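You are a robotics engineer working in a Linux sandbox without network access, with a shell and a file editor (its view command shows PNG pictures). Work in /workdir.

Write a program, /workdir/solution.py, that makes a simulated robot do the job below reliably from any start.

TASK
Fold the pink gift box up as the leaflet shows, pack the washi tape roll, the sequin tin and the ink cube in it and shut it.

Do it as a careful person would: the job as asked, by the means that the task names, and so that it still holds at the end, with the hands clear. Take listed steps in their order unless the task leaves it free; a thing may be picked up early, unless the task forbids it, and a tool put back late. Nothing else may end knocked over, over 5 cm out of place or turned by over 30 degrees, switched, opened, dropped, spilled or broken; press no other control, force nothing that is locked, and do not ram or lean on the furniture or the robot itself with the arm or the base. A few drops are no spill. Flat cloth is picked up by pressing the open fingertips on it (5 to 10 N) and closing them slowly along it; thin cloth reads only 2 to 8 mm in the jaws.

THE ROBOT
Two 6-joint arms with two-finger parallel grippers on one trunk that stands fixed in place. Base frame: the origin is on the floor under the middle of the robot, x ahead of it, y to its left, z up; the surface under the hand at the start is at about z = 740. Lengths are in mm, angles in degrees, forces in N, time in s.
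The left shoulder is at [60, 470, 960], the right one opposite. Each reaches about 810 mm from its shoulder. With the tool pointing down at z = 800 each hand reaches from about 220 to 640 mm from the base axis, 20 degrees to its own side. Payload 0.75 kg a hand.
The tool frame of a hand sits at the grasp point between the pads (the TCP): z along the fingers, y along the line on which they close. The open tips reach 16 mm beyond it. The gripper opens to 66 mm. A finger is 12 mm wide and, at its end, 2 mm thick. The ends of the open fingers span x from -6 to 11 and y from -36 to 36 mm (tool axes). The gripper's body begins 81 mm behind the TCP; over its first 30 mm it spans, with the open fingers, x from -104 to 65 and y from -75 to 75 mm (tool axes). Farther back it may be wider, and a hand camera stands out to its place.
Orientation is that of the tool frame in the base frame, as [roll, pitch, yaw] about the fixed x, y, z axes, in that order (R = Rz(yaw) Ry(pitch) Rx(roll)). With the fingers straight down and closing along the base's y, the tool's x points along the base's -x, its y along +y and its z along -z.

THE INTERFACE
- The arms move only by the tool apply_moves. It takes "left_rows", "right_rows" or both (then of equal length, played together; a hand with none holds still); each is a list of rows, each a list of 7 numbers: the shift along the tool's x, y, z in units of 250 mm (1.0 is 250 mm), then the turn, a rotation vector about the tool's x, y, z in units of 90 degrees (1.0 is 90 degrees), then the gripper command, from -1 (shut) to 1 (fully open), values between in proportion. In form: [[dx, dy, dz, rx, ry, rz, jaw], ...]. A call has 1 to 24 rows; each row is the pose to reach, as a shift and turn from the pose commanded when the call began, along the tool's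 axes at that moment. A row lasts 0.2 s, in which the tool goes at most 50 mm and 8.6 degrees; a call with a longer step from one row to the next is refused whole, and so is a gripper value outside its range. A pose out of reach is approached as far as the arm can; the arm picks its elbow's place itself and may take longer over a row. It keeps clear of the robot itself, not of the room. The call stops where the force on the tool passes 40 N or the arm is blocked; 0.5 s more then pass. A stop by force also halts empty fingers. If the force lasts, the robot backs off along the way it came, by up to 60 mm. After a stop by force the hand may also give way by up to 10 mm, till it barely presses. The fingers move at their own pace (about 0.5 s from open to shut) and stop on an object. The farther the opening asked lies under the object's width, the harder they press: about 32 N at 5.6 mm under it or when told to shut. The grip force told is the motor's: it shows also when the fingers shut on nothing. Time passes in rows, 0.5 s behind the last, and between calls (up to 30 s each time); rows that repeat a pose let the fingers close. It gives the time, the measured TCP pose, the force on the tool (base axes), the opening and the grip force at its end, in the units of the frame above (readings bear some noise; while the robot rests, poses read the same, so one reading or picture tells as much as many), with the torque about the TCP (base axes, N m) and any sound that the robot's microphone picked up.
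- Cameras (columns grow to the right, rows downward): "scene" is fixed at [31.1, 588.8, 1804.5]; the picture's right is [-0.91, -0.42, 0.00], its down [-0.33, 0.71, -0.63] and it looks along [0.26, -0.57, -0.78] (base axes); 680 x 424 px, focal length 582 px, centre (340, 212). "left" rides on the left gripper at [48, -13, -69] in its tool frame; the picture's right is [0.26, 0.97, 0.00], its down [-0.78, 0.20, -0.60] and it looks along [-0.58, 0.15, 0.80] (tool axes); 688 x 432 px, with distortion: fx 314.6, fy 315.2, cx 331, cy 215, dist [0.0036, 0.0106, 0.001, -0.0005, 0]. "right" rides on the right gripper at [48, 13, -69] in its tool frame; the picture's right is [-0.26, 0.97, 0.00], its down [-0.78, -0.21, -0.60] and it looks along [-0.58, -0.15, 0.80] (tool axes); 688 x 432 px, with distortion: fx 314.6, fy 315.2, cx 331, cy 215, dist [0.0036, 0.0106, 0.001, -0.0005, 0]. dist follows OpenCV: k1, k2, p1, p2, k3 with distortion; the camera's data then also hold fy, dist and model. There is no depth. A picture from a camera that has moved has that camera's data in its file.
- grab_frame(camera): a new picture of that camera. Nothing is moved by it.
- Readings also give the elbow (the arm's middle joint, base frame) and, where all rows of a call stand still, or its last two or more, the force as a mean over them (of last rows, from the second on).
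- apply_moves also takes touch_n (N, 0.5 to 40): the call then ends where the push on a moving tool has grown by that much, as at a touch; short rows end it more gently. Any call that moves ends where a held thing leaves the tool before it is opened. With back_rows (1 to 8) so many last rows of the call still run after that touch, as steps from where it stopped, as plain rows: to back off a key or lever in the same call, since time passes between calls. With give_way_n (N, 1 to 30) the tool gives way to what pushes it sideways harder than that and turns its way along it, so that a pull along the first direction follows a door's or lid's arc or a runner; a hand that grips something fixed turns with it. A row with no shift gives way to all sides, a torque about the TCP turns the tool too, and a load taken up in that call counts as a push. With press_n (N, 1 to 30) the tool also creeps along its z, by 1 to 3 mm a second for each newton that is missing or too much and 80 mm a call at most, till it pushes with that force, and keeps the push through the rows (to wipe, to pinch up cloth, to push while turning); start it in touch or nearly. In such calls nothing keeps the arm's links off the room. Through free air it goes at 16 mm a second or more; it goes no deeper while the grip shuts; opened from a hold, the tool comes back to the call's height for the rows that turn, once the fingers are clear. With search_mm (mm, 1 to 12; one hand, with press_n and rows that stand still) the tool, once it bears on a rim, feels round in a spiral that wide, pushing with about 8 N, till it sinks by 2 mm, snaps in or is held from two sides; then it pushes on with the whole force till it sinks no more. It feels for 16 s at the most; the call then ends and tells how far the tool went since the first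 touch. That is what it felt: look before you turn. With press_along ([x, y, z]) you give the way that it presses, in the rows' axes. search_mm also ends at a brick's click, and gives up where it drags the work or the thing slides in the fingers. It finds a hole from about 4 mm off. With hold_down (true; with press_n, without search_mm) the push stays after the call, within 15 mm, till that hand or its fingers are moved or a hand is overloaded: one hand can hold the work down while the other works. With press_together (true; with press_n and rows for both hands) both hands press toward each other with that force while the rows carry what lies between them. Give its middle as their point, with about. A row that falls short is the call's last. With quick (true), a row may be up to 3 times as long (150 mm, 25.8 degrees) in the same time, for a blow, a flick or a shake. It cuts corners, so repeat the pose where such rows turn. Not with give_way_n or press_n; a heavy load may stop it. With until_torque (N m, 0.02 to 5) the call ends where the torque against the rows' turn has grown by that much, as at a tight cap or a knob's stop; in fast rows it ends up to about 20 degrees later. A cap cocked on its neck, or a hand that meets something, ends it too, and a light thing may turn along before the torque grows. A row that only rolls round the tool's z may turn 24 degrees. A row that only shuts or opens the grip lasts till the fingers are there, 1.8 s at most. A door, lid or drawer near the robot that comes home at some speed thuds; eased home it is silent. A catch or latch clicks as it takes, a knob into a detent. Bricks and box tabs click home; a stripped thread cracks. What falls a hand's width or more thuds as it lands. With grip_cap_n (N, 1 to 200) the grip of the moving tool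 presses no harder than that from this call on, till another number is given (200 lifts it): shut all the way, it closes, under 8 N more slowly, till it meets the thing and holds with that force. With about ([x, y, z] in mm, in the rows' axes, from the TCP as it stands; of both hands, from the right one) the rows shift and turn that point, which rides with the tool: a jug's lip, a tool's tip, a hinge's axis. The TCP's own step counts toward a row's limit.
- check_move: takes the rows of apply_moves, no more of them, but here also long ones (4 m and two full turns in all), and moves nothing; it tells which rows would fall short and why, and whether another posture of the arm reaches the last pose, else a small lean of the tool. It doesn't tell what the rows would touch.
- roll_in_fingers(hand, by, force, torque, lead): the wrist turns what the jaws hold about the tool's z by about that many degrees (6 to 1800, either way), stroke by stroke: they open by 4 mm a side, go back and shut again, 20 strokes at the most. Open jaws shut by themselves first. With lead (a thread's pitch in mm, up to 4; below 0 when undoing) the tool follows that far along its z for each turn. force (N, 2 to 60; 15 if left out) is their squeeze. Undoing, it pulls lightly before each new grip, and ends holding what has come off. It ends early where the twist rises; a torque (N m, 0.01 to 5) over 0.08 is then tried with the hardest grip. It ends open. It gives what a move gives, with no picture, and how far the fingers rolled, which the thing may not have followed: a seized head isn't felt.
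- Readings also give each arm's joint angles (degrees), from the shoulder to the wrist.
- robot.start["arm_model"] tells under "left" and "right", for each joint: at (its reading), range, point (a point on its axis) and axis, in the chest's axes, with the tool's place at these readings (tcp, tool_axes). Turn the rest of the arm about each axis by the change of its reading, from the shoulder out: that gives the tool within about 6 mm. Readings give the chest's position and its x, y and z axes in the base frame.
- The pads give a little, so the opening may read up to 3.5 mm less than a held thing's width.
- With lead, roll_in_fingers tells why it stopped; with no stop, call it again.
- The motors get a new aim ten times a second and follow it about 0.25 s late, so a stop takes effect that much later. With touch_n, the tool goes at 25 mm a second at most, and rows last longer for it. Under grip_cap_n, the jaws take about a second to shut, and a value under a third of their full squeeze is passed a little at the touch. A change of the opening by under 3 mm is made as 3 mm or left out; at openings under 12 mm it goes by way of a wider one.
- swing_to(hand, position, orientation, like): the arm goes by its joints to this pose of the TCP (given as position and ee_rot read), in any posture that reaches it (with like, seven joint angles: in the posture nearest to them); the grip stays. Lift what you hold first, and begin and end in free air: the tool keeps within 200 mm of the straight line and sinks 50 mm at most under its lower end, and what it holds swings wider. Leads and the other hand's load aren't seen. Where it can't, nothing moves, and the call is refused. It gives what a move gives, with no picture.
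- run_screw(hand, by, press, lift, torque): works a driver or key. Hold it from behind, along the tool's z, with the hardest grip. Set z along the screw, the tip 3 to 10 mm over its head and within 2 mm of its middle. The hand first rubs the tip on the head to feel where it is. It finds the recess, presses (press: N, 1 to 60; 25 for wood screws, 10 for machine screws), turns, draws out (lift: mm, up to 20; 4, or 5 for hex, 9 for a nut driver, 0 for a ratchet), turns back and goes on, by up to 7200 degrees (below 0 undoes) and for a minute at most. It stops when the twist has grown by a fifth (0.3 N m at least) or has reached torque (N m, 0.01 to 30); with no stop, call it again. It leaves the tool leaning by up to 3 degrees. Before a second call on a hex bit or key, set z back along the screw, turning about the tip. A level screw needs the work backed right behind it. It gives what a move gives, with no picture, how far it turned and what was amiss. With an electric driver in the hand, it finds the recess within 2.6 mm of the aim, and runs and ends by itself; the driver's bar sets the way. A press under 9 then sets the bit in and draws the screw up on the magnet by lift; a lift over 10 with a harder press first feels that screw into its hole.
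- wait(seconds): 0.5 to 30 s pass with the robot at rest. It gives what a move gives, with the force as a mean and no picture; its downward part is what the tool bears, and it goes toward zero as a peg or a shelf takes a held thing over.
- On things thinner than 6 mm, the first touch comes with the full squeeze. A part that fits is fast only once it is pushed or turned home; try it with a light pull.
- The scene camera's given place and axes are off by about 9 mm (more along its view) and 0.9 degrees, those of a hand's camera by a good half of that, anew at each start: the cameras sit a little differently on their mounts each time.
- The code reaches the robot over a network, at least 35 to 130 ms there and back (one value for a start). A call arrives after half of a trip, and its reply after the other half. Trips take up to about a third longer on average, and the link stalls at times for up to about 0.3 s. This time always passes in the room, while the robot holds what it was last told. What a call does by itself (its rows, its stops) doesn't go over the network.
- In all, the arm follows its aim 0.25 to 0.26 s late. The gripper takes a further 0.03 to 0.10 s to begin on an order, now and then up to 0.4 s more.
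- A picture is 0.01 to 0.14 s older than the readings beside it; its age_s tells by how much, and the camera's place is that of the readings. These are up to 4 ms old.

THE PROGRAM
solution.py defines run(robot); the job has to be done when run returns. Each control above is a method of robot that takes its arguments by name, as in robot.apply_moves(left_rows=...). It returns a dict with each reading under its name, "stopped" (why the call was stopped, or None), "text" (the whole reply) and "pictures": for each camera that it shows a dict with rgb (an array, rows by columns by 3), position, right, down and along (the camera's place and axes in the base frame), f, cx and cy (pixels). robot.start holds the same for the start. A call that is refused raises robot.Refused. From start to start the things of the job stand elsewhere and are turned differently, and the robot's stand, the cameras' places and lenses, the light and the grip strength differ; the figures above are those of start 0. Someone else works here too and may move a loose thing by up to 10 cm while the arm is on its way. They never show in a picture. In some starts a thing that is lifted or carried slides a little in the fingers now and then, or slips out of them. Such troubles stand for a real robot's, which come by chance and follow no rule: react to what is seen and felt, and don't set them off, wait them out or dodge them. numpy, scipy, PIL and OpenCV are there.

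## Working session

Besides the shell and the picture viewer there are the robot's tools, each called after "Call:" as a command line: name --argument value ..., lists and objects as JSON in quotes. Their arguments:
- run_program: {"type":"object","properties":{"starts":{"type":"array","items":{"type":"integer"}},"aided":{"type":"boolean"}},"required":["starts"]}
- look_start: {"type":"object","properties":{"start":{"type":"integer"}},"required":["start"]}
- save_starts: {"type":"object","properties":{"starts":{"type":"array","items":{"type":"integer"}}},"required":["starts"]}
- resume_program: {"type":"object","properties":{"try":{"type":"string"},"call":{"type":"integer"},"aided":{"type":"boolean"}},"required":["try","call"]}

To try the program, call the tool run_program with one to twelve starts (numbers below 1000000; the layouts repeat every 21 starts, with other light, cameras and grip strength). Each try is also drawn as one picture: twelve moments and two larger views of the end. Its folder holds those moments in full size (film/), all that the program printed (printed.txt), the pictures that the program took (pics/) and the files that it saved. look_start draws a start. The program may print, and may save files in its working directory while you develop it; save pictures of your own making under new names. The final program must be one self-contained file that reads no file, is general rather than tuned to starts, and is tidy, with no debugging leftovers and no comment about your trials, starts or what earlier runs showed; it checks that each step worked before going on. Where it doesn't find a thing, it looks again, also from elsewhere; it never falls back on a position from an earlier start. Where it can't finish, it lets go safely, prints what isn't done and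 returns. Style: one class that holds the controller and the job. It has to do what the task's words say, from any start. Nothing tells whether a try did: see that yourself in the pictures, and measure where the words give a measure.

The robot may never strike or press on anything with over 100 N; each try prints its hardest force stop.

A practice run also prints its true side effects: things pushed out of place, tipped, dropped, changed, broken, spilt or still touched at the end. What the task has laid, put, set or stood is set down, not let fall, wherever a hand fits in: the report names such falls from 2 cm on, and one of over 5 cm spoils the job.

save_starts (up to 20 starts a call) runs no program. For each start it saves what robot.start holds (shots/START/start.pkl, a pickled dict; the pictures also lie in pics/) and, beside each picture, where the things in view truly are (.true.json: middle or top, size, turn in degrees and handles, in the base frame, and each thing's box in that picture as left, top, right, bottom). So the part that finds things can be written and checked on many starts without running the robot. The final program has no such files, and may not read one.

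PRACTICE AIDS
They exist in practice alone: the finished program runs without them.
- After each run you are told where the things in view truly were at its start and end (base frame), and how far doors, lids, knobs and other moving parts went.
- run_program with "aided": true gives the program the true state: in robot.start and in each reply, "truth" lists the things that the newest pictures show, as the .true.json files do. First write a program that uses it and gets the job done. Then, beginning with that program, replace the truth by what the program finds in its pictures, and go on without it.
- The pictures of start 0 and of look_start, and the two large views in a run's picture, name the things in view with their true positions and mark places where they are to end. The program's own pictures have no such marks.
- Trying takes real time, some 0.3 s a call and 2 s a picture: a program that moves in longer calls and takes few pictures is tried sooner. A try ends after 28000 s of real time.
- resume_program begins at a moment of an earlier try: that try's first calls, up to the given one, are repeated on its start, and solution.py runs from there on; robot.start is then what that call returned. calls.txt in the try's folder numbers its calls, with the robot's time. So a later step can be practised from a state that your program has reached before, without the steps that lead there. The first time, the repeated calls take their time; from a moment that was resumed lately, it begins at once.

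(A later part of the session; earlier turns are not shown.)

```bash
cd /workdir && cat core.py
```

```text
import re
from collections import namedtuple
from geo import *

STICTION = np.array([0.13, 0.8, 0.45, 0.2, 0.2, 0.2])
STIFFNESS = np.array([90, 265, 227, 25, 37, 20.0])
SIGN = {"left": 1, "right": -1}


Stop = namedtuple("Stop", "pose load jaw firm", defaults=((), None, None))


class Failed(Exception):
    """A step of the job that could not be done."""


class Job:
    carrying = False

    def __init__(self, robot):
        self.robot = robot
        self.chain = {h: arm_chain(robot.start, h) for h in HANDS}
        self.offset = {h: np.zeros(6) for h in HANDS}
        self.mount = dict(MOUNT)
        self.jaw = {h: robot.start[h + "_opening"] for h in HANDS}
        self.lead = {h: np.zeros(6) for h in HANDS}
        self.load = {h: np.zeros(6) for h in HANDS}
        self.q, self.aimed, self.order = {}, {}, {}
        self.read(robot.start)
        for hand in HANDS:
            self.anchor(hand)
        self.box, self.angles = None, dict(FLAT)

    # ------------------------------------------------------------ moving

    def read(self, reply):
        self.reply = reply
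        for hand in HANDS:
            R = Rotation.from_euler("xyz", reply[hand + "_ee_rot"], degrees=True).as_matrix()
            told = np.array(reply[hand + "_joint angles"])[JOINTS]
            q, miss = inverse(self.chain[hand], pose(reply[hand + "_position"], R), told)
            self.q[hand] = q if miss < 1 and np.abs(q - told).max() < 1 else told

    def anchor(self, hand):
        """Take the arm to be resting, with the load that is planned for it, where it is read."""
        self.aimed[hand] = self.q[hand].copy()
        self.order[hand] = self.q[hand] + self.lead[hand] + self.strain(hand, self.q[hand], self.load[hand])

    def strain(self, hand, q, load):
        """How far the soft joints give under a force (N) and torque (N mm) at the tool."""
        return np.degrees(load @ forward(self.chain[hand], q)[1] / 1000 / STIFFNESS)

    def exerted(self, hand, q, strain):
        """The force at the tool for which the motors work when the joints give so far."""
        J = forward(self.chain[hand], q)[1] * [[1], [1], [1], [100], [100], [100]]
        return np.linalg.solve(J @ J.T + 100 * np.eye(6), J @ (np.radians(strain) * STIFFNESS * 1000))[:3]

    def tool(self, hand, q=None):
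        q = self.q[hand] if q is None else q
        return forward(self.chain[hand], q + self.offset[hand])[0]

    def joints_for(self, hand, goal, near=None):
        near = self.aimed[hand] if near is None else near
        q, miss = inverse(self.chain[hand], goal, near + self.offset[hand])
        return q - self.offset[hand], miss

    def effort(self, hand, path):
        """How hard a path is to follow from the best posture for its start, and that posture."""
        best = (np.inf, None)
        q, _ = self.joints_for(hand, path[0], np.array([55, 30, 70, 0, 40, 0.0]))
        poses = [blend(a, b, u) for a, b in zip(path, path[1:])
                 for u in np.linspace(0, 1, int(gap(a, b)[1] / 12) + 2)[1:]]
        for flip in (0, 180, -180):
            for turn in (0, 360, -360):
                start = q * [1, 1, 1, 1, -1 if flip else 1, 1] + [0, 0, 0, flip, 0, turn - flip]
                if np.abs(start).max() > 200 or start[4] < 0:
                    continue
                start, miss = self.joints_for(hand, path[0], start)
                cost, last = 0.3 * np.abs(start - self.aimed[hand]).sum() + abs(start[3]), start
                stretch, straight = 50 - start[2], start[4]
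                for goal in poses:
                    if miss > 3:
                        break
                    following, miss = self.joints_for(hand, goal, last)
                    cost, last = cost + np.abs(following - last).sum(), following
                    stretch, straight = max(stretch, 50 - last[2]), min(straight, last[4])
                cost += 8 * max(stretch, 0) + 15 * max(15 - straight, 0)
                if miss <= 3 and cost < best[0]:
                    best = (cost, start)
        return best

    def choose(self, hand, choices, path_for, penalty=lambda choice: 0):
        """The choice whose path the arm follows most easily, and the posture to start in."""
        rated = [self.effort(hand, path_for(choice)) for choice in choices]
        best = np.argmin([cost + penalty(choice) for (cost, _), choice in zip(rated, choices)])
        if rated[best][1] is None:
            raise Failed(f"the {hand} hand cannot reach {path_for(choices[0])[0][:3, 3].round()}")
        return choices[best], rated[best][1]

    def posture(self, hand, *path):
        return self.choose(hand, [path], list)[1]

    def plan(self, hand, path, speed):
        """Joint angles a row apart along a path, with the leads for friction and push.

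        A path holds tool poses, pairs of a pose and the force to exert there, or
        joint angles to swing to.
        """
        q, lead, load, jaw = self.aimed[hand], self.lead[hand], self.load[hand], self.jaw[hand]
        steps = []
        for goal, force, opening, firm in (p if isinstance(p, Stop) else Stop(p) for p in path):
            force, opening = np.r_[force, np.zeros(6)][:6], jaw if opening is None else opening
            first, here, swing = q, self.tool(hand, q), goal.ndim == 1
            u, stride = 0.0, 1.0
            while u < 1:
                v = min(1.0, u + stride)
                following, miss = ((first + (goal - first) * v, 0) if swing else
                                   self.joints_for(hand, blend(here, goal, v), q))
                distance, angle = gap(self.tool(hand, q), self.tool(hand, following))
                excess = max(distance / (0.2 * speed), angle / min(6.0, 0.08 * speed),
                             np.abs(following - q).max() / 10, abs(opening - jaw) * (v - u) / 16,
                             np.linalg.norm((force - load)[:3]) * (v - u) / 4)
                if excess > 1 and v - u > 0.004:
                    stride = (v - u) / min(excess * 1.05, 4)
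                    continue
                if miss > 8 or max(distance / 40, angle / 7.5) > 1:
                    raise Failed(f"the {hand} hand cannot reach {goal[:3, 3].round()}")
                lead = np.clip(lead + 12 * (following - q), -STICTION, STICTION)
                q, u, now = following, v, load + (force - load) * v
                if firm:
                    push = -self.exerted(hand, q, lead + self.strain(hand, q, now))[2]
                    now[2] += push - np.clip(push, *firm)
                last = steps[-1][2] if steps else self.load[hand]
                for share in np.linspace(0, 1, int(abs(now[2] - last[2]) / 6) + 2)[1:]:
                    steps.append((q, lead, last + (now - last) * share, jaw + (opening - jaw) * v))
                stride *= min(2, 0.95 / max(excess, 0.1))
            load, jaw = force, opening
        for i in range(len(steps) - 2, -1, -1):
            if abs(steps[i][3] - steps[i + 1][3]) < 3.2:
                steps[i] = (*steps[i][:3], steps[i + 1][3])
        return steps

    def move(self, speed=140, jaw=None, free=True, rest=1, options=None, **paths):
        """Take one or both hands along their paths; true unless something stopped them."""
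        self.jaw.update(jaw or {})
        plans = {hand: self.plan(hand, path, speed) for hand, path in paths.items()}
        count, first, slips = max(map(len, plans.values())) + rest, 0, 0
        while first < count:
            rows = {}
            for hand, plan in plans.items():
                base = inv(forward(self.chain[hand], self.order[hand])[0])
                rows[hand + "_rows"] = []
                for i in range(first, min(count, first + 24)):
                    q, lead, self.load[hand], self.jaw[hand] = plan[min(i, len(plan) - 1)]
                    strain = self.strain(hand, q, self.load[hand])
                    step = base @ forward(self.chain[hand], q + lead + strain)[0]
                    rows[hand + "_rows"].append(
                        [*step[:3, 3] / 250, *rotvec(step[:3, :3]) / 90,
                         min(self.jaw[hand] / 33 - 1, 1.0) if self.jaw[hand] >= 12 else -1.0])
                self.aimed[hand], self.lead[hand], self.order[hand] = q, lead, q + lead + strain
            self.read(self.robot.apply_moves(**rows, **(options or {})))
            stopped = self.reply["stopped"] or "out of reach" in self.reply["text"]
            slipped = re.search(r"row (\d+).*left the tool", self.reply["stopped"] or "")
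            if slipped and not self.carrying and slips < 4:
                first, slips = first + max(int(slipped[1]) - 2, 0), slips + 1
                self.order.update({hand: self.q[hand].copy() for hand in plans})
            elif stopped:
                break
            else:
                first += 24
        for hand in plans:
            if stopped:
                self.lead[hand], self.load[hand] = np.zeros(6), np.zeros(6)
            if stopped or (free and not self.load[hand].any()):
                self.anchor(hand)
        if stopped:
            raise Failed(self.reply["stopped"] or "a pose was out of reach")

    def settle(self, hand, goal, within=0.8):
        """Bring a hand accurately to a pose, aiming beyond it where the joints stick."""
        beyond, last = np.zeros(3), None
        for _ in range(5):
            distance, angle = gap(self.tool(hand), goal)
            if distance < within and angle < 1:
                break
            error = (goal - self.tool(hand))[:3, 3]
            if last is not None:
                stuck = (error * last > 0) & (np.abs(error) > 0.6 * np.abs(last))
                beyond = np.where(stuck, np.clip(beyond + error, -5, 5), 0)
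            last = error
            self.anchor(hand)
            self.move(speed=60, **{hand: [Stop(shifted(goal, beyond), self.load[hand])]})

    # ------------------------------------------------------------ seeing

    def look(self, hand):
        view = analyse(self.robot.grab_frame(camera=hand)["pictures"][hand])
        view.update(hand=hand, q=self.q.get(hand), opening=self.reply.get(hand + "_opening"))
        return view

    def camera(self, view):
        hand = view.get("hand")
        if hand in HANDS:
            return self.tool(hand, view["q"]) @ self.mount[hand]
        return pose(view["position"], np.transpose([view["right"], view["down"], view["along"]]))

    def viewpoint(self, hand, target, R, distance):
        """The tool pose that shows a target in the clear part of the picture."""
        sight = unit([-0.36, 0.1 * SIGN[hand], 0.93])
        return pose(target - R @ (MOUNT[hand][:3, 3] + distance * sight), R)

    def fit_mount(self, hand, views):
        """Place the camera on the hand from the outline of the open fingers."""
        grey = np.max([v["light"] for v in views], 0)
        points, along, outward = finger_outline(np.median([v["opening"] for v in views]))
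        shift = np.zeros(3)
        for reach in (40, 25, 12, 6, 3):
            T = inv(shifted(MOUNT[hand], shift))
            pixels, normals = image_normals(views[0], apply(T, points), along @ T[:3, :3].T,
                                            outward @ T[:3, :3].T)
            found, rise = step_edges(-np.minimum(grey, 0.7), pixels, normals, reach)
            good = rise > 0.12

            def errors(mount):
                offsets = project(views[0], apply(inv(mount), points)) - found
                return (offsets * normals).sum(1)[good]

            shift = least_squares(lambda s: np.r_[softened(
                errors(shifted(MOUNT[hand], s)), reach / 4), s / 10], shift).x
        return shift, errors

    def calibrate(self, views, place):
        """Fit joint offsets, camera mounts and the blank's place to pictures of it."""
        fingers, x = {}, np.r_[np.zeros(24), place]
        for k, hand in enumerate(HANDS):
            x[12 * k + 6:12 * k + 9], fingers[hand] = self.fit_mount(
                hand, [v for v in views if v["hand"] == hand])
        spread = np.tile([0.7, 0.7, 0.7, 2.5, 2.5, 2.5, 5, 5, 5, 0.5, 0.5, 0.5], 2)
        poses = panel_poses(FLAT)

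        def adopt(x):
            for k, hand in enumerate(HANDS):
                self.offset[hand] = x[12 * k:12 * k + 6]
                self.mount[hand] = nudged(MOUNT[hand], x[12 * k + 6:12 * k + 12])
            self.box = on_table(*x[24:])

        def errors(x):
            adopt(x)
            seen = [softened(edge_errors(v, inv(self.box) @ self.camera(v), poses, m), scale) / 2
                    for v, m in zip(views, matches)]
            return np.concatenate(seen + [softened(fingers[h](self.mount[h]), 0.5) for h in HANDS]
                                  + [x[:24] / spread])

        adopt(x)
        matches = [self.lock_on(view)[1] for view in views]
        for scale in (8, 2, 0.7, 0.7):
            x = least_squares(errors, x, max_nfev=8).x
            adopt(x)
            if scale < 1:
                matches = [card_edges(v, inv(self.box) @ self.camera(v), FLAT, 4) for v in views]
        return [edge_errors(v, inv(self.box) @ self.camera(v), poses, m) for v, m in zip(views, matches)]

    def lock_on(self, view):
        """Match the flat blank in one picture whose camera is known only roughly."""
        camera = self.camera(view)
        place, score = find_blank([(view, camera)])
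        start = inv(on_table(*place)) @ camera
        poses, change = panel_poses(FLAT), np.zeros(6)
        for reach in (20, 12, 8, 4):
            matches = card_edges(view, nudged(start, change), FLAT, reach)
            change = least_squares(lambda c: np.r_[
                softened(edge_errors(view, nudged(start, c), poses, matches), reach / 5),
                c / [5, 5, 5, 1.5, 1.5, 1.5]], change, max_nfev=10).x
        return nudged(start, change), matches

    def survey(self):
        first = [dict(analyse(p), hand=h, q=self.q.get(h)) for h, p in self.robot.start["pictures"].items()]
        place, score = find_blank([(v, self.camera(v)) for v in first])
        box, views = on_table(*place), []
        for hand in HANDS:
            s, other = SIGN[hand], HANDS[SIGN[hand] > 0]
            self.move(**{other: [pose((330, -s * 290, 980), aim(s * 40, 15))]}, jaw={other: 66})
            for heading, lean, roll, distance, y in ((50, 12, 0, 290, -30), (55, 25, 70, 270, -20),
                                                     (55, 25, -70, 270, -20), (80, 35, 0, 220, -20),
                                                     (25, 20, 20, 200, 0)):
                target = apply(box, (0, y - 45 * (s < 0), 0))
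                goal = self.viewpoint(hand, target, aim(-s * heading, lean, s * roll), distance)
                while self.joints_for(hand, goal)[1] > 0.5:
                    goal = shifted(goal, 10 * unit(self.chain[hand]["points"][1] - goal[:3, 3]))
                self.move(**{hand: [goal]}, jaw={hand: 66})
                views.append(self.look(hand))
        return views, place

    def locate(self, views, free=(), reaches=(28, 16, 8, 4, 4)):
        """Fit the box's place, and the angles of the named creases, to pictures."""
        cameras, before = [self.camera(v) for v in views], dict(self.angles)
        first = np.r_[self.box[:2, 3], rotvec(self.box[:3, :3])[2], [before[n] for n in free]]
        spread = np.r_[30, 30, 10, np.full(len(free), 15)]

        def adopt(x):
            self.box, self.angles = on_table(*x[:3]), {**before, **dict(zip(free, x[3:]))}

        def errors(x):
            adopt(x)
            poses = panel_poses(self.angles)
            return np.concatenate([edge_errors(v, inv(self.box) @ c, poses, m)
                                   for v, c, m in zip(views, cameras, matches)])

        x = first
        for reach in reaches:
            matches = [card_edges(v, inv(self.box) @ c, self.angles, reach) for v, c in zip(views, cameras)]
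            x = least_squares(lambda x: np.r_[softened(errors(x), reach / 4), (x - first) / spread],
                              x, max_nfev=8).x
            adopt(x)
        return errors(x), matches

    focus = {"left": 25, "right": -25}

    def lookout(self, hand):
        s = SIGN[hand]
        heading = rotvec(self.box[:3, :3])[2] - s * 62
        return self.viewpoint(hand, apply(self.box, (0, self.focus[hand], 10)), aim(heading, 22), 290)

    def inspect(self, free=()):
        self.move(**{h: [Stop(self.posture(h, self.lookout(h)), jaw=66)] for h in HANDS})
        return self.locate([self.look(h) for h in HANDS], free)
```

```bash
cd /workdir && cat job.py
```

```text
from core import *

TIP = 16.3


def sin(degrees):
    return np.sin(np.radians(degrees))


def cos(degrees):
    return np.cos(np.radians(degrees))


def tool_axes(fingers, closing, back):
    """The tool's axes from where the fingers point and close; the camera is on the side of back."""
    z = unit(fingers)
    x = unit(np.cross(closing, z))
    x = x if x @ back > 0 else -x
    return np.transpose([x, np.cross(z, x), z])


def placed(R, on_tool, point):
    """The tool pose that brings a point of the tool to a point."""
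    return pose(np.asarray(point, float) - R @ on_tool, R)


def finger_points(sides=(-1, 1)):
    """Points on the shut fingers, or on one, in the tool frame; the first is the middle of the tips."""
    return np.array([(3, 0, TIP)] + [(x, side * y, TIP - u) for u in range(0, 40, 2) for side in sides
                                     for x in (-2 - 0.19 * u, 8.1 + 0.21 * u) for y in (0.3, 1.6 + 0.43 * u)])


class Fold(Job):
    def bring(self, goal):
        """Drag the box to a place, with one hand on its floor and one on its lid."""
        holds = {"left": finger_at(aim(-82, 20, 90), (0, 0, 3.5)),
                 "right": finger_at(aim(82, 20, -90), (0, -190, 3.5))}
        start = self.box
        above = {h: [start @ T @ pose((0, 0, -d)) for d in (80, 8)] for h, T in holds.items()}
        self.move(**{h: [Stop(self.posture(h, *way, goal @ holds[h]), jaw=0), way[1]] for h, way in above.items()})
        self.move(speed=40, rest=2, **{h: [Stop(start @ T, -9 * Z)] for h, T in holds.items()})
        holds = {h: pose(apply(inv(start), self.tool(h)[:3, 3]), T[:3, :3]) for h, T in holds.items()}
        for _ in range(4):
            ways = {h: (goal @ T - self.tool(h))[:3, 3] * (1, 1, 0) for h, T in holds.items()}
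            self.trace("bring", *HANDS)
            if max(map(np.linalg.norm, ways.values())) < 2.5:
                break
            self.move(speed=40, rest=2, **{h: [Stop(blend(start, goal, u) @ T, 5 * unit(ways[h]) - 9 * Z)
                                               for u in np.linspace(0, 1, 5)] for h, T in holds.items()})
            start = goal
        ends = {h: self.tool(h) for h in HANDS}
        self.move(speed=80, **{h: [Stop(T, -9 * Z), T, T @ pose((0, 0, -80))] for h, T in ends.items()})
        self.box = goal

    def trace(self, tag, *hands):
        pass

    def crease(self, name, along=0.0):
        """A frame on a crease: x along it, y to the panel as it lay flat, z the way it folds."""
        parent, point, axis, _ = PANELS[name]
        return self.box @ panel_poses(self.angles)[parent] @ pose(
            np.r_[point, CARD / 2] + along * np.abs(axis), np.transpose([axis, np.cross(Z, axis), Z]))

    def pinch_up(self, hand, name, along, width, behind, lean, back, tilt, squeeze):
        """Raise a panel off the table between a fingertip behind its crease and one on its edge."""
        C, start = self.crease(name, along), self.angles[name]
        back = C[:3, :3].T @ back
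        heel, wide = np.array([0, -behind, CARD / 2]), width + behind
        corner = 8 if lean else 3

        def at(angle, out=0.0, height=0.0):
            span = rot(X, angle) @ (0, width, -CARD / 2) - heel
            slant = np.interp(angle, (30, 56), (lean, min(lean, 6)))
            R = tool_axes(np.cross(unit(span), X) * cos(slant) - np.sign(back[0]) * X * sin(slant), span, back)
            finger = (corner, -np.sign(R[:, 1] @ span) * np.linalg.norm(span) / 2, TIP)
            return C @ placed(R, finger, heel + (0, out, height + width * max(-sin(angle), 0)))

        def pressed(angle, push, inward, out=0.0):
            T, force = at(angle, out), C[:3, :3] @ (0, -inward, -push)
            bearing = heel + np.interp(angle, (-3, 0, 3), (wide, 0.35 * wide, 0)) * Y
            twist = np.cross(apply(C, bearing) - T[:3, 3], force) + np.clip(angle, 0, 20) * 6 * C[:3, 0]
            return Stop(T, np.r_[force, twist], firm=(push + 6, push + 12) if push > 10 else None)

        self.move(**{hand: [Stop(self.posture(hand, at(-1, 2, 60), at(0), at(tilt)), jaw=wide + 4), at(-1, 2, 7)]})
        self.settle(hand, at(-1, 2, 4))
        self.move(speed=25, **{hand: [pressed(-1, 3, 0, 2), pressed(0, 15, 0, 2)]})
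        self.trace("down", hand)
        self.move(jaw={hand: 0}, rest=2, options=dict(grip_cap_n=squeeze), **{hand: [pressed(0, 15, 0, 0.5)]})
        self.trace("shut", hand)
        C = shifted(C, (self.tool(hand) - at(0))[:3, 3] * (1, 1, 0))
        for angles in np.array_split(np.linspace(1.5, tilt, int(tilt / 1.8)), int(tilt / 16)):
            self.move(speed=80, **{hand: [pressed(a, 15, 0, np.interp(a, (0, 30, 55), (0, 1, -2))) for a in angles]})
            self.trace("up", hand)
            if self.reply[hand + "_opening"] < width - 10:
                self.move(**{hand: [self.tool(hand), shifted(self.tool(hand), 70 * Z)]})
                return False
            self.angles[name] = max(start, 0.45 * (start + angles[-1] - 11))
        self.read(self.robot.wait(seconds=4))
        self.angles[name] = 0.62 * (start + tilt - 11)
        rest = self.angles[name] - start
        self.move(speed=90, **{hand: [pressed(a, 10, 0) for a in np.linspace(tilt, rest + 4, 4)]})
        self.move(speed=90, **{hand: [Stop(at(rest, 0, 2), jaw=wide + 12), at(max(rest - 8, 0), 0, 65)]})
        return True

    def holding(self, C, angle, reach, slant, back, off=0.0):
        """The tool pose that holds a panel from its edge, the tips so far from the crease."""
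        P = C @ pose(R=rot(X, angle))
        along = np.sign(C[:3, 0] @ back) * X
        R = tool_axes(-Y * cos(slant) - along * sin(slant), Z, along)
        return P @ finger_at(R, (0, reach + 5 * abs(sin(slant)), off))

    def grip_and_turn(self, hand, name, along, width, back, top):
        """Take a half-raised panel between the fingers and turn it to an angle, from which it springs back."""
        C, start = self.crease(name, along), self.angles[name]
        steep, rest = np.clip(start + 25, 68, 90), max(0.6 * (top - 11), start)
        depth = min((width * sin(start) - 3) / sin(steep), width - 21)

        def around(slant, angle, opening, out=0.0, clear=0.0):
            turn = steep - angle
            return Stop(self.holding(C, steep, width * cos(turn) - depth + out, slant, back,
                                     opening / 2 - width * sin(turn) - CARD / 2 - clear), jaw=opening)

        def held(slant, angle, out=0.0):
            return self.holding(C, angle, width - depth + out, slant, back)

        wide = min(depth * np.tan(np.radians(steep - start)) + 22, 60)
        slant, posture = self.choose(
            hand, range(-16, 41, 8), penalty=lambda slant: 3 * abs(slant - 8),
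            path_for=lambda slant: [around(slant, start, wide, depth + 12, 9).pose, held(slant, steep), held(slant, top)])
        print("!", name, "slant", slant, posture)
        self.move(**{hand: [Stop(posture, jaw=wide), around(slant, start, wide, 0, 9)]})
        way = [around(slant, a, depth * np.tan(np.radians(steep - a)) + CARD) for a in np.linspace(start, steep, 4)]
        self.move(speed=50, rest=3, options=dict(grip_cap_n=200), **{hand: way[:-1] + [way[-1]._replace(jaw=0)]})
        self.trace("closed", hand)
        self.move(speed=110, rest=8, **{hand: [Stop(held(slant, a), -2 * Z) for a in np.linspace(steep, top, 6)]})
        self.trace("turned", hand)
        last = max(rest, 76)
        self.move(speed=110, **{hand: [held(slant, a) for a in np.linspace(top, last, 5)]
                                + [Stop(held(slant, last), jaw=30), held(slant, last, depth + 30)]})
        self.angles[name] = rest

    def press_over(self, hand, name, spot, R, top, force):
        """Push a standing panel over with the shut fingers, to an angle from which it springs back."""
        start = self.angles[name]

        def at(angle, clear=0.0):
            push = force * np.clip((angle - start) / (top - start), 0, 1)
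            return Stop(self.touching(name, {name: angle}, R, spot, clear), push * self.panel(name, {name: angle})[:3, 2])

        first = at(start, 9).pose
        self.move(**{hand: [Stop(self.posture(hand, shifted(first, 45 * Z), first, at(top).pose), jaw=0), first]})
        self.settle(hand, first, 2)
        for part in np.array_split(np.linspace(start, top, 12), 3):
            self.move(speed=60, **{hand: [at(a) for a in part]})
            self.trace("part", hand)
        self.settle(hand, at(top).pose, 1)
        self.trace("top", hand)
        self.read(self.robot.wait(seconds=6))
        self.angles[name] = rest = 0.655 * (top - 11)
        self.move(speed=80, **{hand: [at(a) for a in np.linspace(top, rest, 6)]
                               + [at(rest, 10).pose, shifted(at(rest, 10).pose, 45 * Z)]})

    def hold_floor(self, hand, y, push, x=0.0, lean=30):
        """Pin the floor, or the lid while it lies flat, to the table with the shut fingers."""
        s = SIGN[hand]
        T = self.box @ finger_at(aim(-s * 82, lean, s * 90), (x, y, 3.5))
        above = [T @ pose((0, 0, -d)) for d in (75, 8)]
        self.move(**{hand: [Stop(self.posture(hand, *above), jaw=0), above[1]]})
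        self.settle(hand, above[1], 2)
        self.move(speed=50, **{hand: [T, Stop(T, -push * Z)]})

    def withdraw(self, hand, distance=75):
        T = self.tool(hand)
        self.move(**{hand: [T, T @ pose((0, 0, -distance))]})

    def panel(self, name, angles):
        return self.box @ panel_poses({**self.angles, **angles})[name]

    def touching(self, name, angles, R, spot, clear=0.0, sides=(-1, 1)):
        """The tool pose at which the shut fingers, their tips over a spot of a panel, touch its outside."""
        P = self.panel(name, angles)
        finger = finger_points(sides) @ (P[:3, :3].T @ R).T
        finger += np.r_[spot, 0] - finger[0]
        depth = finger[within(HULLS[name], finger[:, :2]), 2].max()
        return finger_at(R, apply(P, np.r_[spot, -depth - clear]))

    def fold_ear(self, hand, name, top):
        """Sweep an ear in with one finger and squeeze it towards its wall with the other."""
        sx, sy = np.sign(PANELS[name][3][0])
        spot, start, wall = (sx * 92, sy * 107), self.angles[name], PANELS[name][0]

        def at(bearing, angle, force=0.0, clear=0.0):
            R = self.box[:3, :3] @ aim(np.degrees(np.arctan2(-sy * sin(bearing), -sx * cos(bearing))), 52)
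            side = np.sign(R[:, 1] @ self.box[:3, 0]) * sx
            outward = side * R[:, 1]
            finger = apply(self.touching(name, {name: max(angle, 90)}, R, spot, 0, [-side]), finger_points([0]))
            for opening in np.arange(12, 60, 0.25):
                other = apply(inv(self.panel(wall, {})), finger + opening * outward)
                if not (within(HULLS[wall], other[:, :2], 1.5) & (other[:, 2] > 0)).any():
                    break
            opening += np.interp(angle, (90, 115, 157), (5, 1, -1.5)) if angle > 100 else 0
            opening = opening if angle > 100 else np.interp(angle, (0, 50), (14, 48))
            push = force * self.panel(name, {name: angle})[:3, 2]
            push -= np.interp(angle, (105, 125), (0, 1)) * (push @ outward) * outward
            T = self.touching(name, {name: angle}, R, spot, clear, [-side])
            return Stop(shifted(T, outward * opening / 2), push, opening)

        def approach(bearing):
            return shifted(at(bearing, start, 0, 8).pose, 65 * Z)

        bearing, posture = self.choose(
            hand, (90, 80, 100, 110), penalty=lambda bearing: 4 * abs(bearing - 90),
            path_for=lambda b: [approach(b), at(b, start, 0, 8).pose] + [at(b, a).pose for a in (20, 65, top)])
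        print("!", name, bearing, posture, [round(at(bearing, a).jaw) for a in (90, 101, 115, 130, 145, top)])
        first = at(bearing, start, 0, 8)
        self.move(**{hand: [Stop(posture, jaw=first.jaw), first]})
        self.settle(hand, first.pose, 2)
        for part in (np.linspace(start, 50, 8), np.linspace(60, 110, 6), np.linspace(118, top, 5)):
            self.move(speed=60, options=dict(grip_cap_n=200), **{hand: [at(bearing, a, 1 + a / 50) for a in part]})
            self.trace("part", hand)
        self.settle(hand, at(bearing, top).pose, 1.5)
        self.trace("top", hand)
        self.read(self.robot.wait(seconds=5))
        self.angles[name] = 0.655 * (top - 11)
        way = [at(bearing, a, f) for a, f in zip(np.linspace(top, 75, 6), np.linspace(3.5, 0, 6))]
        self.move(speed=80, **{hand: way + [shifted(way[-1].pose, 60 * Z)]})

    def roll_front(self):
        """Raise the front wall, roll the inner wall over the ears and squeeze its tabs home."""
        hand, start, B = "left", self.angles["rim"] + self.angles["inner"], self.box[:3, :3]

        def axes(lean):
            return B @ tool_axes(-Z * cos(lean) - Y * sin(lean), Y * cos(lean) - Z * sin(lean), -X)

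        def shape(front, roll):
            rim = min(roll - min(10, roll - start), 90)
            return {"front": front, "rim": rim, "inner": roll - rim}

        def pushing(front, roll, reach, lean, opening, force, clear=0.0):
            angles, R = shape(front, roll), axes(lean)
            T = self.touching("inner", angles, R, (0, 123.3 + reach), clear)
            T = shifted(T, Z * max(0, TABLE_Z + 2 - apply(T, finger_points())[:, 2].min()))
            outward = R[:, 1] * np.sign(R[:, 1] @ B[:, 1])
            return Stop(shifted(T, outward * opening / 2), force * self.panel("inner", angles)[:3, 2], opening)

        def astride(roll, reach, force, spare):
            R = axes(0)
            tip = apply(self.panel("inner", shape(90, roll)), (0, 123.3 + reach, 0))
            opening = 73 + spare - apply(inv(self.box), tip)[1]
            return Stop(finger_at(R, tip, -np.sign(R[:, 1] @ B[:, 1]) * opening / 2), B @ (0, spare / 3, -force), opening)

        first = pushing(0, start, 30, 52, 0, 0, 3).pose
        outside = shifted(first, B @ (0, 25, 4))
        rising = [pushing(*p) for p in (
            (0, start, 28, 52, 0, 0.5), (15, start + 12, 26, 52, 0, 1), (30, start + 18, 26, 52, 0, 1.2),
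            (45, start + 22, 27, 48, 14, 1.5), (60, start + 28, 28, 42, 36, 2), (78, 62, 30, 30, 52, 2.5),
            (90, 80, 30, 18, 56, 3), (90, 105, 30, 6, 54, 4))]
        down = [astride(*p) for p in ((122, 30, 4, 6), (138, 29, 4, 2), (152, 28, 3, 0))]
        posture = self.posture(hand, shifted(outside, 50 * Z), first, rising[-1].pose, down[-1].pose)
        self.move(options=dict(grip_cap_n=200), **{hand: [Stop(posture, jaw=0), outside]})
        self.settle(hand, outside, 1.5)
        self.moving = ("front", "rim", "inner")
        self.move(speed=70, **{hand: rising + down})
        self.trace("push", hand)

        def gripping(y, z):
            return self.box @ finger_at(B.T @ axes(0), (0, y, z))

        self.load[hand] = np.zeros(6)
        self.anchor(hand)
        self.move(speed=50, **{hand: [Stop(gripping(60, 20), jaw=31), gripping(60, 14)]})
        self.settle(hand, gripping(60, 12), 1.5)
        pin = self.tool("right")
        self.move(speed=50, rest=6, options=dict(grip_cap_n=25),
                  **{hand: [Stop(gripping(62, 12), jaw=26), Stop(gripping(66, 12), jaw=0)]})
        for push in (6, 12, 18):
            self.trace("shut", hand)
            if self.reply[hand + "_opening"] < 10.5:
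                break
            self.move(speed=50, rest=3, left=[Stop(gripping(67, 12), B @ (0, push, 0))],
                      right=[Stop(pin, B @ (0, -0.7 * push, -22))])
        self.heard = ""
        self.move(speed=50, rest=6, options=dict(grip_cap_n=10), left=[Stop(gripping(68, 11), B @ (0, 4, -22))])
        self.trace("down", hand)
        self.move(speed=50, left=[gripping(68, 8)], right=[Stop(pin, -18 * Z)])
        self.move(speed=80, options=dict(grip_cap_n=200), left=[Stop(gripping(66, 12), jaw=24), gripping(66, 58)])
        self.move(speed=80, left=[Stop(gripping(66, 56), jaw=0)])
        self.settle(hand, gripping(66, 54), 1.5)
        self.move(speed=50, rest=3, left=[gripping(66, 50), Stop(gripping(66, 49), -10 * Z)])
        self.trace("seated", hand)
        self.move(left=[gripping(66, 50), gripping(66, 90)])
        self.angles.update({"front": 90, "rim": 90, "inner": 90})
        self.moving = ()

    def lift_lid(self, top):
        """Take the lid by its near wing and raise it about the back wall's crease."""
        hand, R = "right", tool_axes(Y * sin(40) - Z * cos(40), X, -Y)

        def held(angle, out=0.0):
            lid = self.panel("lid", {"back": angle, "lid": 0})
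            return lid @ finger_at(R, (-77.1, -180, 16)) @ pose((0, 0, -out))

        self.move(**{hand: [Stop(self.posture(hand, held(0, 70), held(0), held(top)), jaw=26), held(0)]})
        self.settle(hand, held(0), 1.5)
        self.move(rest=3, options=dict(grip_cap_n=200), **{hand: [Stop(held(0), jaw=0)]})
        self.trace("gripped", hand)
        self.move(speed=90, **{hand: [held(a) for a in np.linspace(0, top, 8)]})
        self.trace("lifted", hand)
        self.read(self.robot.wait(seconds=4))
        self.angles["back"] = rest = 0.655 * (top - 11)
        self.move(speed=90, **{hand: [held(a) for a in np.linspace(top, rest, 4)]
                               + [Stop(held(rest), jaw=26), held(rest, 70)]})

    def hold_rim(self, push):
        """Pin the box to the table by the top of its front wall."""
        T = self.box @ finger_at(aim(-90, 40, -90), (0, 69, 49))
        above = [shifted(T, d * Z) for d in (60, 6)]
        self.move(left=[Stop(self.posture("left", *above), jaw=0), above[1]])
        self.settle("left", above[1], 1)
        self.move(speed=40, left=[T, Stop(T, -push * Z)])

    def pushing_lid(self, back, lid, reach, clear=0.0):
        """The tool pose at which the shut fingers touch the lid's outside, so far from its crease."""
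        lean = np.interp(back + lid, (60, 120, 180), (55, 48, 35))
        return self.touching("lid", {"back": back, "lid": lid}, self.box[:3, :3] @ aim(85, lean, 90), (0, -116.6 - reach), clear)

    def raise_back(self):
        hand, start = "right", self.angles["back"]
        way = [self.pushing_lid(*p) for p in ((start, 0, 118), (50, 8, 116), (65, 20, 114), (78, 30, 112), (90, 42, 110))]
        first = self.pushing_lid(start, 0, 118, 9)
        outside = shifted(first, self.box[:3, :3] @ (0, -35, 5))
        above = shifted(outside, 110 * Z)
        self.move(**{hand: [Stop(self.posture(hand, above, outside, first, *way), jaw=0), outside, first]})
        for T in way:
            self.move(speed=80, **{hand: [T]})
            self.trace("back", hand)
        self.read(self.robot.wait(seconds=4))
        self.angles.update(back=52, lid=20)
        self.move(speed=90, **{hand: [way[3], self.pushing_lid(52, 20, 112), self.pushing_lid(52, 20, 112, 30)]})

    def shut_lid(self):
        hand, back, lid = "right", self.angles["back"], self.angles["lid"]
        way = [self.pushing_lid(b, a, 105) for b, a in ((back, lid), (72, 32), (88, 45), (89, 58), (89, 68), (89, 75), (89, 80), (90, 85), (90, 90))]
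        first = self.pushing_lid(back, lid, 105, 25)
        self.move(**{hand: [Stop(self.posture(hand, first, *way), jaw=0)]})
        for T in way:
            self.move(speed=60, **{hand: [T]})
            self.trace("lid", hand)
        self.move(speed=60, rest=5, **{hand: [Stop(way[-1], -8 * Z)]})
        self.trace("lid", hand)
        self.read(self.robot.wait(seconds=5))
        self.move(speed=60, **{hand: [way[-1], shifted(way[-1], 50 * Z)]})
        self.trace("lid", hand)
        self.angles.update(back=90, lid=90)
```

```bash
cd /workdir && cat exp.py dry.py clear.py sheet.py solution.py
```

```text
from job import *
import pickle,time,glob
np.set_printoptions(precision=1,suppress=True,linewidth=200)
class Exp(Fold):
    log=[]
    def rel(s,h): return inv(s.box)@s.tool(h)
    def tip(s,h,f=0):
        return apply(s.rel(h),(3,f*s.reply[h+'_opening']/2,16.3))
    def say(s,h,tag="",f=0):
        r=s.reply; C=s.tool(h,s.order[h]); 
        print(f"{tag} t{r['clock']} {h[0]} tip",s.tip(h,f),'cmd-meas',s.box[:3,:3].T@(C[:3,3]-s.tool(h)[:3,3]),'dq',np.round(s.order[h]-s.q[h],2).tolist(),'F',s.box[:3,:3].T@r[h+'_contact_force'],'op',r[h+'_opening'],r['stopped'] or '',[l for l in r['text'].split('\n') if not l.startswith(('left_','right_','chest','clock','left joints','right joints'))] or '')
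    def force(s,h):
        J=forward(s.chain[h],s.q[h])[1]; t=np.radians(s.order[h]-s.q[h]-s.lead[h]*.92)*STIFFNESS*1000
        return s.box[:3,:3].T@np.linalg.lstsq(J[:3,:3].T,t[:3],rcond=None)[0]
    def brief(s,h,tag='',f=0): print(tag,h[0],'tip',s.tip(h,f),'Fest',s.force(h),s.reply['stopped'] or '',end=' ')
    def look(s,h):
        v=Job.look(s,h); s.log.append(dict(view={k:x for k,x in v.items() if k not in('pink','light','grey','logs')},cam=s.camera(v),box=s.box,angles=dict(s.angles),tools={k:s.tool(k) for k in HANDS},jaw={k:s.reply[k+'_opening'] for k in HANDS},truth=s.truth)); return v
    def dump(s): s.note(); pickle.dump(s.log,open('log.pkl','wb')); pickle.dump(STATES,open('states.pkl','wb'))
    def note(s): STATES[s.robot.n]=pickle.dumps({k:v for k,v in s.__dict__.items() if k not in('robot','reply','q','trace')})
    def move(s,*a,**k):
        s.note()
        try: Job.move(s,*a,**k)
        except Failed: print('STOP',s.robot.n,s.reply['stopped'],[l for l in s.reply['text'].split('\n') if 'reach' in l]); raise
        finally: s.note()
    def see(s,tag='',h='left'): s.look(h); s.show(f'#{s.robot.n} {tag}')
    def state(s): return dict(offset=s.offset,mount=s.mount,box=s.box,angles=s.angles,lead=s.lead,order=s.order,aimed=s.aimed,jaw=s.jaw,chain=s.chain,load=s.load)
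    def keep(s,name): pickle.dump(s.state(),open(f'/workdir/st_{name}.pkl','wb')); print('KEEP',name,'call',s.robot.n)
    def setup(s):
        t=time.time(); views,place=s.survey(); E=s.calibrate(views,place)
        print('cal',[(len(e),round(float(np.median(np.abs(e))),2)) for e in E],s.box[:3,3],rotvec(s.box[:3,:3])[2].round(1),s.offset,[ (s.mount[h]-MOUNT[h])[:3,3] for h in HANDS],round(time.time()-t))
    @property
    def truth(s): return s.robot.truth
    def show(s,tag=''):
        T=s.truth
        if T is None: return
        T=T if isinstance(T,list) else T['things']
        print(tag,'TRUTH',[(t['centre'],t['yaw']-180 if t['yaw']>0 else t['yaw']+180,t['tilt']) for t in T if t['name']=='pink gift box'],{t['name'][14:]:t['now'] for t in T if 'now' in t and abs(t['now'])>1.5})
class Wrap:
    def __init__(s,r): s.r=r; s.start=r.start; s.Refused=r.Refused; s.n=0; s.truth=r.start.get('truth')
    def __getattr__(s,k):
        f=getattr(s.r,k)
        def g(**a):
            s.n+=1; o=f(**a)
            if o.get('truth') is not None: s.truth=o['truth']
            return o
        return g
def resume(robot,name,call=25,cls=Exp):
    if name=='cal': st=pickle.load(open(f'/workdir/st_{name}.pkl','rb'))
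    else: st=pickle.loads(pickle.load(open(glob.glob(f'/workdir/runs/{name}*/states.pkl')[0],'rb'))[call])
    j=cls.__new__(cls); j.robot=Wrap(robot); j.robot.n=call; j.load={h:np.zeros(6) for h in HANDS}; j.__dict__.update(st); j.load={h:np.r_[j.load[h],0,0,0][:6] for h in HANDS}; j.q={}; j.read(robot.start); return j
STATES={}
def tipped(R,tip,f=0,opening=0):
    """tool pose (box frame) putting finger f's tip at tip"""
    return pose(np.array(tip,float)-R@np.array([3,f*opening/2,16.3]),R)
def along(d,flip):
    """tool axes in flat panel coords: z along d, y = flip*normal"""
    z=unit(np.r_[d,0]); y=flip*Z; return np.transpose([np.cross(y,z),y,z])
def fold(**k):
    return panel_poses({**FLAT,**{n.replace('_',' '):a for n,a in k.items()}})
def corner(R,opening=66):
    """tool coords of the lower finger's lowest tip corner (inner face), and its height when the finger touches the table"""
    f=-np.sign(R[2,1]); x=8 if R[2,0]<0 else -2
    return np.array([x,f*opening/2,16.3]),abs(R[2,1])*1.6
def put(R,c,p): return pose(np.array(p,float)-R@c,R)
def check(j,free=(),tag=''):
    e,m=j.inspect(free); print(tag,'FIT',len(e),'med',np.median(np.abs(e)).round(2),j.box[:2,3],rotvec(j.box[:3,:3])[2].round(1),{n:round(float(j.angles[n]),1) for n in free},end=' '); j.show(f'#{j.robot.n}')
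def true(j,name):
    T=j.truth
    if T is None: return np.nan
    T=T if isinstance(T,list) else T['things']
    name=name.replace('near','right').replace('far','left')
    return next((t['now'] for t in T if t['name'][14:]==name),np.nan)

def tell(j,h,tag,cam=None):
    r=j.reply; b=j.box[:3,:3].T
    print(tag,h[0],'tip',j.tip(h),'F',b@r[h+'_contact_force'],'M',np.round(b@r[h+'_wrist_torque'],2).tolist(),'op',r[h+'_opening'],r[h+'_grip_force'],end=' ')
    if cam: j.see(h=cam)
    else: print('#',j.robot.n)
def retruth(j,gauge=(6.6,-3.8)):
    T=j.truth
    if T is None: return
    T=T if isinstance(T,list) else T['things']
    for t in T:
        if t['name']=='pink gift box': j.box=on_table(t['centre'][0]+gauge[0],t['centre'][1]+gauge[1],(t['yaw'])%360-180)

SHORT={'right side':'nS','left side':'fS','right front ear':'nFE','left front ear':'fFE','right back ear':'nBE','left back ear':'fBE','front wall':'FW','wall top':'RIM','inner wall':'IN','back wall':'BW','lid':'LID','lid flap':'FLAP','right lid wing':'nW','left lid wing':'fW'}
LAST={}
def things(j):
    T=j.truth
    return [] if T is None else T if isinstance(T,list) else T['things']
def changes(j):
    now={SHORT.get(t['name'][14:],t['name']):t['now'] for t in things(j) if 'now' in t}
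    out=' '.join(f'{k}={v:.0f}' for k,v in now.items() if abs(v-LAST.get(k,0))>1.2)
    LAST.update({k:v for k,v in now.items() if abs(v-LAST.get(k,0))>1.2})
    for t in things(j):
        if t['name']=='pink gift box':
            b=(round(t['centre'][0]),round(t['centre'][1]),round(t['yaw']%360-180),t['tilt'])
            if b!=LAST.get('box'): out+=f' box{b}'; LAST['box']=b
    return out
def tell(j,h,tag,cam=None):
    r=j.reply; b=j.box[:3,:3].T; heard=[l for l in r['text'].split('\n') if 'sound' in l.lower() or 'click' in l.lower()]
    if cam: j.look(cam)
    print(f'#{j.robot.n}',tag,h[0],'tip',j.tip(h).round().astype(int).tolist(),'F',(b@r[h+'_contact_force']).round().astype(int).tolist(),'op',r[h+'_opening'],round(r[h+'_grip_force']),'|',changes(j),*heard)
def settruth(j,gauge=(6.6,-3.8)):
    retruth(j,gauge)
    for n in j.angles:
        v=true(j,{'front':'front wall','rim':'wall top','inner':'inner wall','back':'back wall','flap':'lid flap'}.get(n,n).replace(' wing',' lid wing'))
        if v==v: j.angles[n]=v
"""kinematic dry run of solution.py: python dry.py [v]"""
import sys,os; sys.path.insert(0,'/workdir'); os.makedirs('/tmp/dry',exist_ok=True); os.chdir('/tmp/dry')
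import exp,clear; from exp import *
import importlib.util,inspect as I
def where():
    return next((f'{f.function}:{f.lineno}' for f in I.stack()[2:] if f.filename.endswith(('job.py','solution.py'))),'')
class Fake:
    Refused=RuntimeError
    def __init__(s): s.start={'fake':1}; s.t=0; s.j=None; s.cap=200
    def rep(s):
        r=dict(stopped=None,text='',clock=s.t,pictures={})
        for h in HANDS: r.update({h+'_opening':45 if s.cap<20 and s.j.jaw[h]<12 else max(s.j.jaw[h],2),h+'_grip_force':0,h+'_contact_force':np.zeros(3),h+'_wrist_torque':np.zeros(3)})
        return r
    def apply_moves(s,**k):
        s.cap=k.get('grip_cap_n',s.cap)
        for h in HANDS:
            if h+'_rows' in k:
                R=np.vstack([np.zeros(7),k[h+'_rows']]); 
                for a,b in zip(R,R[1:]):
                    d=np.linalg.norm(a[:3]-b[:3])*250; an=np.linalg.norm(rotvec(rot(a[3:6]*90).T@rot(b[3:6]*90)))
                    if d>50 or an>8.6: print('ROW TOO LONG',h,d,an)
                n=len(R)-1
        s.t+=.2*n+.5; return s.rep()
    def wait(s,seconds): s.t+=seconds; return s.rep()
F=Fake()
def read(j,r):
    F.j=j; j.reply=F.rep(); j.q={h:j.aimed[h].copy() for h in HANDS}
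Job.read=read
plan0=Job.plan
def plan(j,h,path,speed):
    st=plan0(j,h,path,speed); o=HANDS[h=='left']; W={}; other=clear.cloud(o,j.tool(o,j.aimed[o]),j.jaw[o])
    for q,_,_,jaw in st[::2]+st[-1:]:
        T=j.tool(h,q)
        if T[2,3]<900:
            for k,v in clear.clearance(h,T,jaw,j.box,j.angles,getattr(j,'moving',())).items():
                if v<(1.5 if k[0]=='finger' else 6): W[k]=min(v,W.get(k,99))
        P=clear.cloud(h,T,jaw); P=P[P[:,1]<-245]
        if len(P) and P[:,2].min()<775 and not getattr(j,'picking',0): W['items','']=min(P[:,2].min()-760,W.get(('items',''),99))
        d=clear.platform(h,T,jaw)
        if d<12: W['body','']=min(d,W.get(('body',''),99))
        d=clear.apart(other,clear.cloud(h,T,jaw))
        if d<25: W['hand','hand']=min(d,W.get(('hand','hand'),99))
    Q=np.array([x[0] for x in st])
    if Q[:,2].min()<40: W['elbow','']=Q[:,2].min()
    if W: print('!',where(),h[0],clear.worst(W,5))
    return st
Job.plan=plan
choose0=Job.choose
def choose(j,h,choices,path_for,penalty=lambda c:0):
    try: return choose0(j,h,choices,path_for,penalty)
    except Failed:
        for T in path_for(choices[0]):
            c,q=j.effort(h,[T]); print('! pose',T[:3,3],'z',T[:3,2].round(2).tolist(),'wrist d',round(np.linalg.norm(T[:3,3]-200*T[:3,2]-j.chain[h]['points'][1])),q)
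        print('! limits',j.chain[h]['limits'].T.tolist()); raise
Job.choose=choose
def look(j,h): j.robot.n+=1; return None
Exp.look=look
Exp.locate=lambda j,v,free=(),**k:(np.zeros(3),None)
sp=importlib.util.spec_from_file_location('sol','/workdir/solution.py'); m=importlib.util.module_from_spec(sp); sp.loader.exec_module(m)
if len(sys.argv)<2:
    import io,contextlib
    buf=io.StringIO()
    try:
        with contextlib.redirect_stdout(buf): m.run(F)
    except Failed as e: print('FAILED',e,where()); sys.exit()
    finally: print('\n'.join(l for l in buf.getvalue().split('\n') if 'TOO' in l or l.startswith('!')))
else: m.run(F)
print('dry ok',round(F.t))
"""dev: clearance of the gripper model from card, table and the other hand"""
from geo import *
def boxpts(x,y,z,n=8):
    g=np.stack(np.meshgrid(*[np.linspace(a,b,max(2,int((b-a)/n)+1)) for a,b in (x,y,z)],indexing='ij'),-1)
    m=np.zeros(g.shape[:3],bool); m[[0,-1]]=1; m[:,[0,-1]]=1; m[:,:,[0,-1]]=1
    return g[m]
BODY={h:dict(rail=boxpts((-25,35),(-54,54),(-125,-81)),d405=boxpts((-104,-25),(-22,22),(-135,-81)),
   cam=boxpts((35,65),(-13*s-15,-13*s+15),(-100,-66)),wrist=boxpts((-30,30),(-30,30),(-260,-125),12)) for h,s in (('left',1),('right',-1))}
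def fingers(op,lo=0,hi=97):
    return np.array([(x,s*(op/2+t),16.3-u) for u in np.arange(lo,hi,3.) for x in np.linspace(-2-.19*u,8.1+.21*u,4) for t in np.linspace(.3,1.6+.43*u,3) for s in (-1,1)])
def sdist(name,T,P):
    L=apply(inv(T),P); a=HULLS[name]; d=unit(np.roll(a,-1,0)-a); out=np.c_[d[:,1],-d[:,0]]
    e=(L[:,:2]@out.T-(a*out).sum(1)).max(1); h=np.abs(L[:,2]-1.5)-1.5
    return np.hypot(np.maximum(e,0),np.maximum(h,0))
def clearance(hand,T,op,box,angles,skip=()):
    """{(part,panel):mm}"""
    poses=panel_poses(angles); out={}
    for part,P in {**BODY[hand],'finger':fingers(op,22)}.items():
        P=apply(inv(box)@T,P); out[part,'table']=P[:,2].min()
        for n,Q in poses.items():
            if n not in skip: out[part,n]=sdist(n,Q,P).min()
    return out
def cloud(hand,T,op): return apply(T,np.vstack(list(BODY[hand].values())+[fingers(op)]))
def apart(A,B):
    from scipy.spatial import cKDTree
    return cKDTree(A).query(B)[0].min()
def worst(c,n=3): return [(k[0]+'/'+k[1],round(float(v))) for k,v in sorted(c.items(),key=lambda kv:kv[1])[:n]]
def platform(hand,T,op,xp=200,zp=825):
    P=cloud(hand,T,op); return np.hypot(np.maximum(P[:,0]-xp,0),np.maximum(P[:,2]-zp,0)).min()
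import sys,glob
from PIL import Image,ImageDraw
def sheet(fs,cols=2,scale=1,rot=False,out='/workdir/v/a.png',crop=None):
    ims=[]
    for f in fs:
        m=Image.open(f).convert('RGB') if isinstance(f,str) else Image.fromarray(f)
        if crop: m=m.crop(crop)
        if rot: m=m.rotate(180)
        m=m.resize((int(m.width*scale),int(m.height*scale)),Image.LANCZOS)
        if isinstance(f,str): ImageDraw.Draw(m).text((3,3),f.split('/')[-1],fill=(0,255,0))
        ims.append(m)
    w=max(m.width for m in ims);h=max(m.height for m in ims)
    W=Image.new('RGB',(w*cols,h*((len(ims)+cols-1)//cols)))
    for i,m in enumerate(ims): W.paste(m,((i%cols)*w,(i//cols)*h))
    W.save(out)
if __name__=='__main__':
    sheet(sys.argv[3:],int(sys.argv[1]),float(sys.argv[2]))
import sys; sys.path.insert(0,'/workdir')
from exp import *
def run(robot):
    j=resume(robot,'064',591)
    try: go(j)
    finally: j.dump()
def go(j):
    h='right'; j.moving=('lid','flap','near wing','far wing')
    def t(tag):
        j.look('right'); print(tag,j.tip(h).round().tolist(),j.reply['right_contact_force'],[true(j,n) for n in ('lid','back wall','lid flap','near lid wing','far lid wing','near side','far side')],[l for l in j.reply['text'].split('\n') if 'heard' in l])
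    R=j.box[:3,:3]@aim(85,35,90)
    at=lambda y,z: finger_at(R,apply(j.box,(0,y,z)))
    j.move(right=[Stop(j.posture(h,at(30,110),at(30,45)),jaw=0),at(30,70)]); t('above')
    j.move(speed=30,right=[at(33,58)]); t('part')
    j.move(speed=30,right=[at(33,66)]); t('back')
    j.move(speed=30,rest=3,right=[at(35,48)]); t('flush')
    j.read(j.robot.wait(seconds=15))
    j.move(speed=30,right=[at(35,52)]); t('up')
    j.move(speed=30,right=[at(35,70)]); t('up')
    j.move(speed=30,rest=3,right=[at(35,48),Stop(at(37,43),j.box[:3,:3]@(0,3,-15))]); t('hard')
    j.read(j.robot.wait(seconds=15))
    for z in (46,50,55,70): j.move(speed=20,right=[at(37,z)]); t('up')
    j.read(j.robot.wait(seconds=30)); t('later')
```

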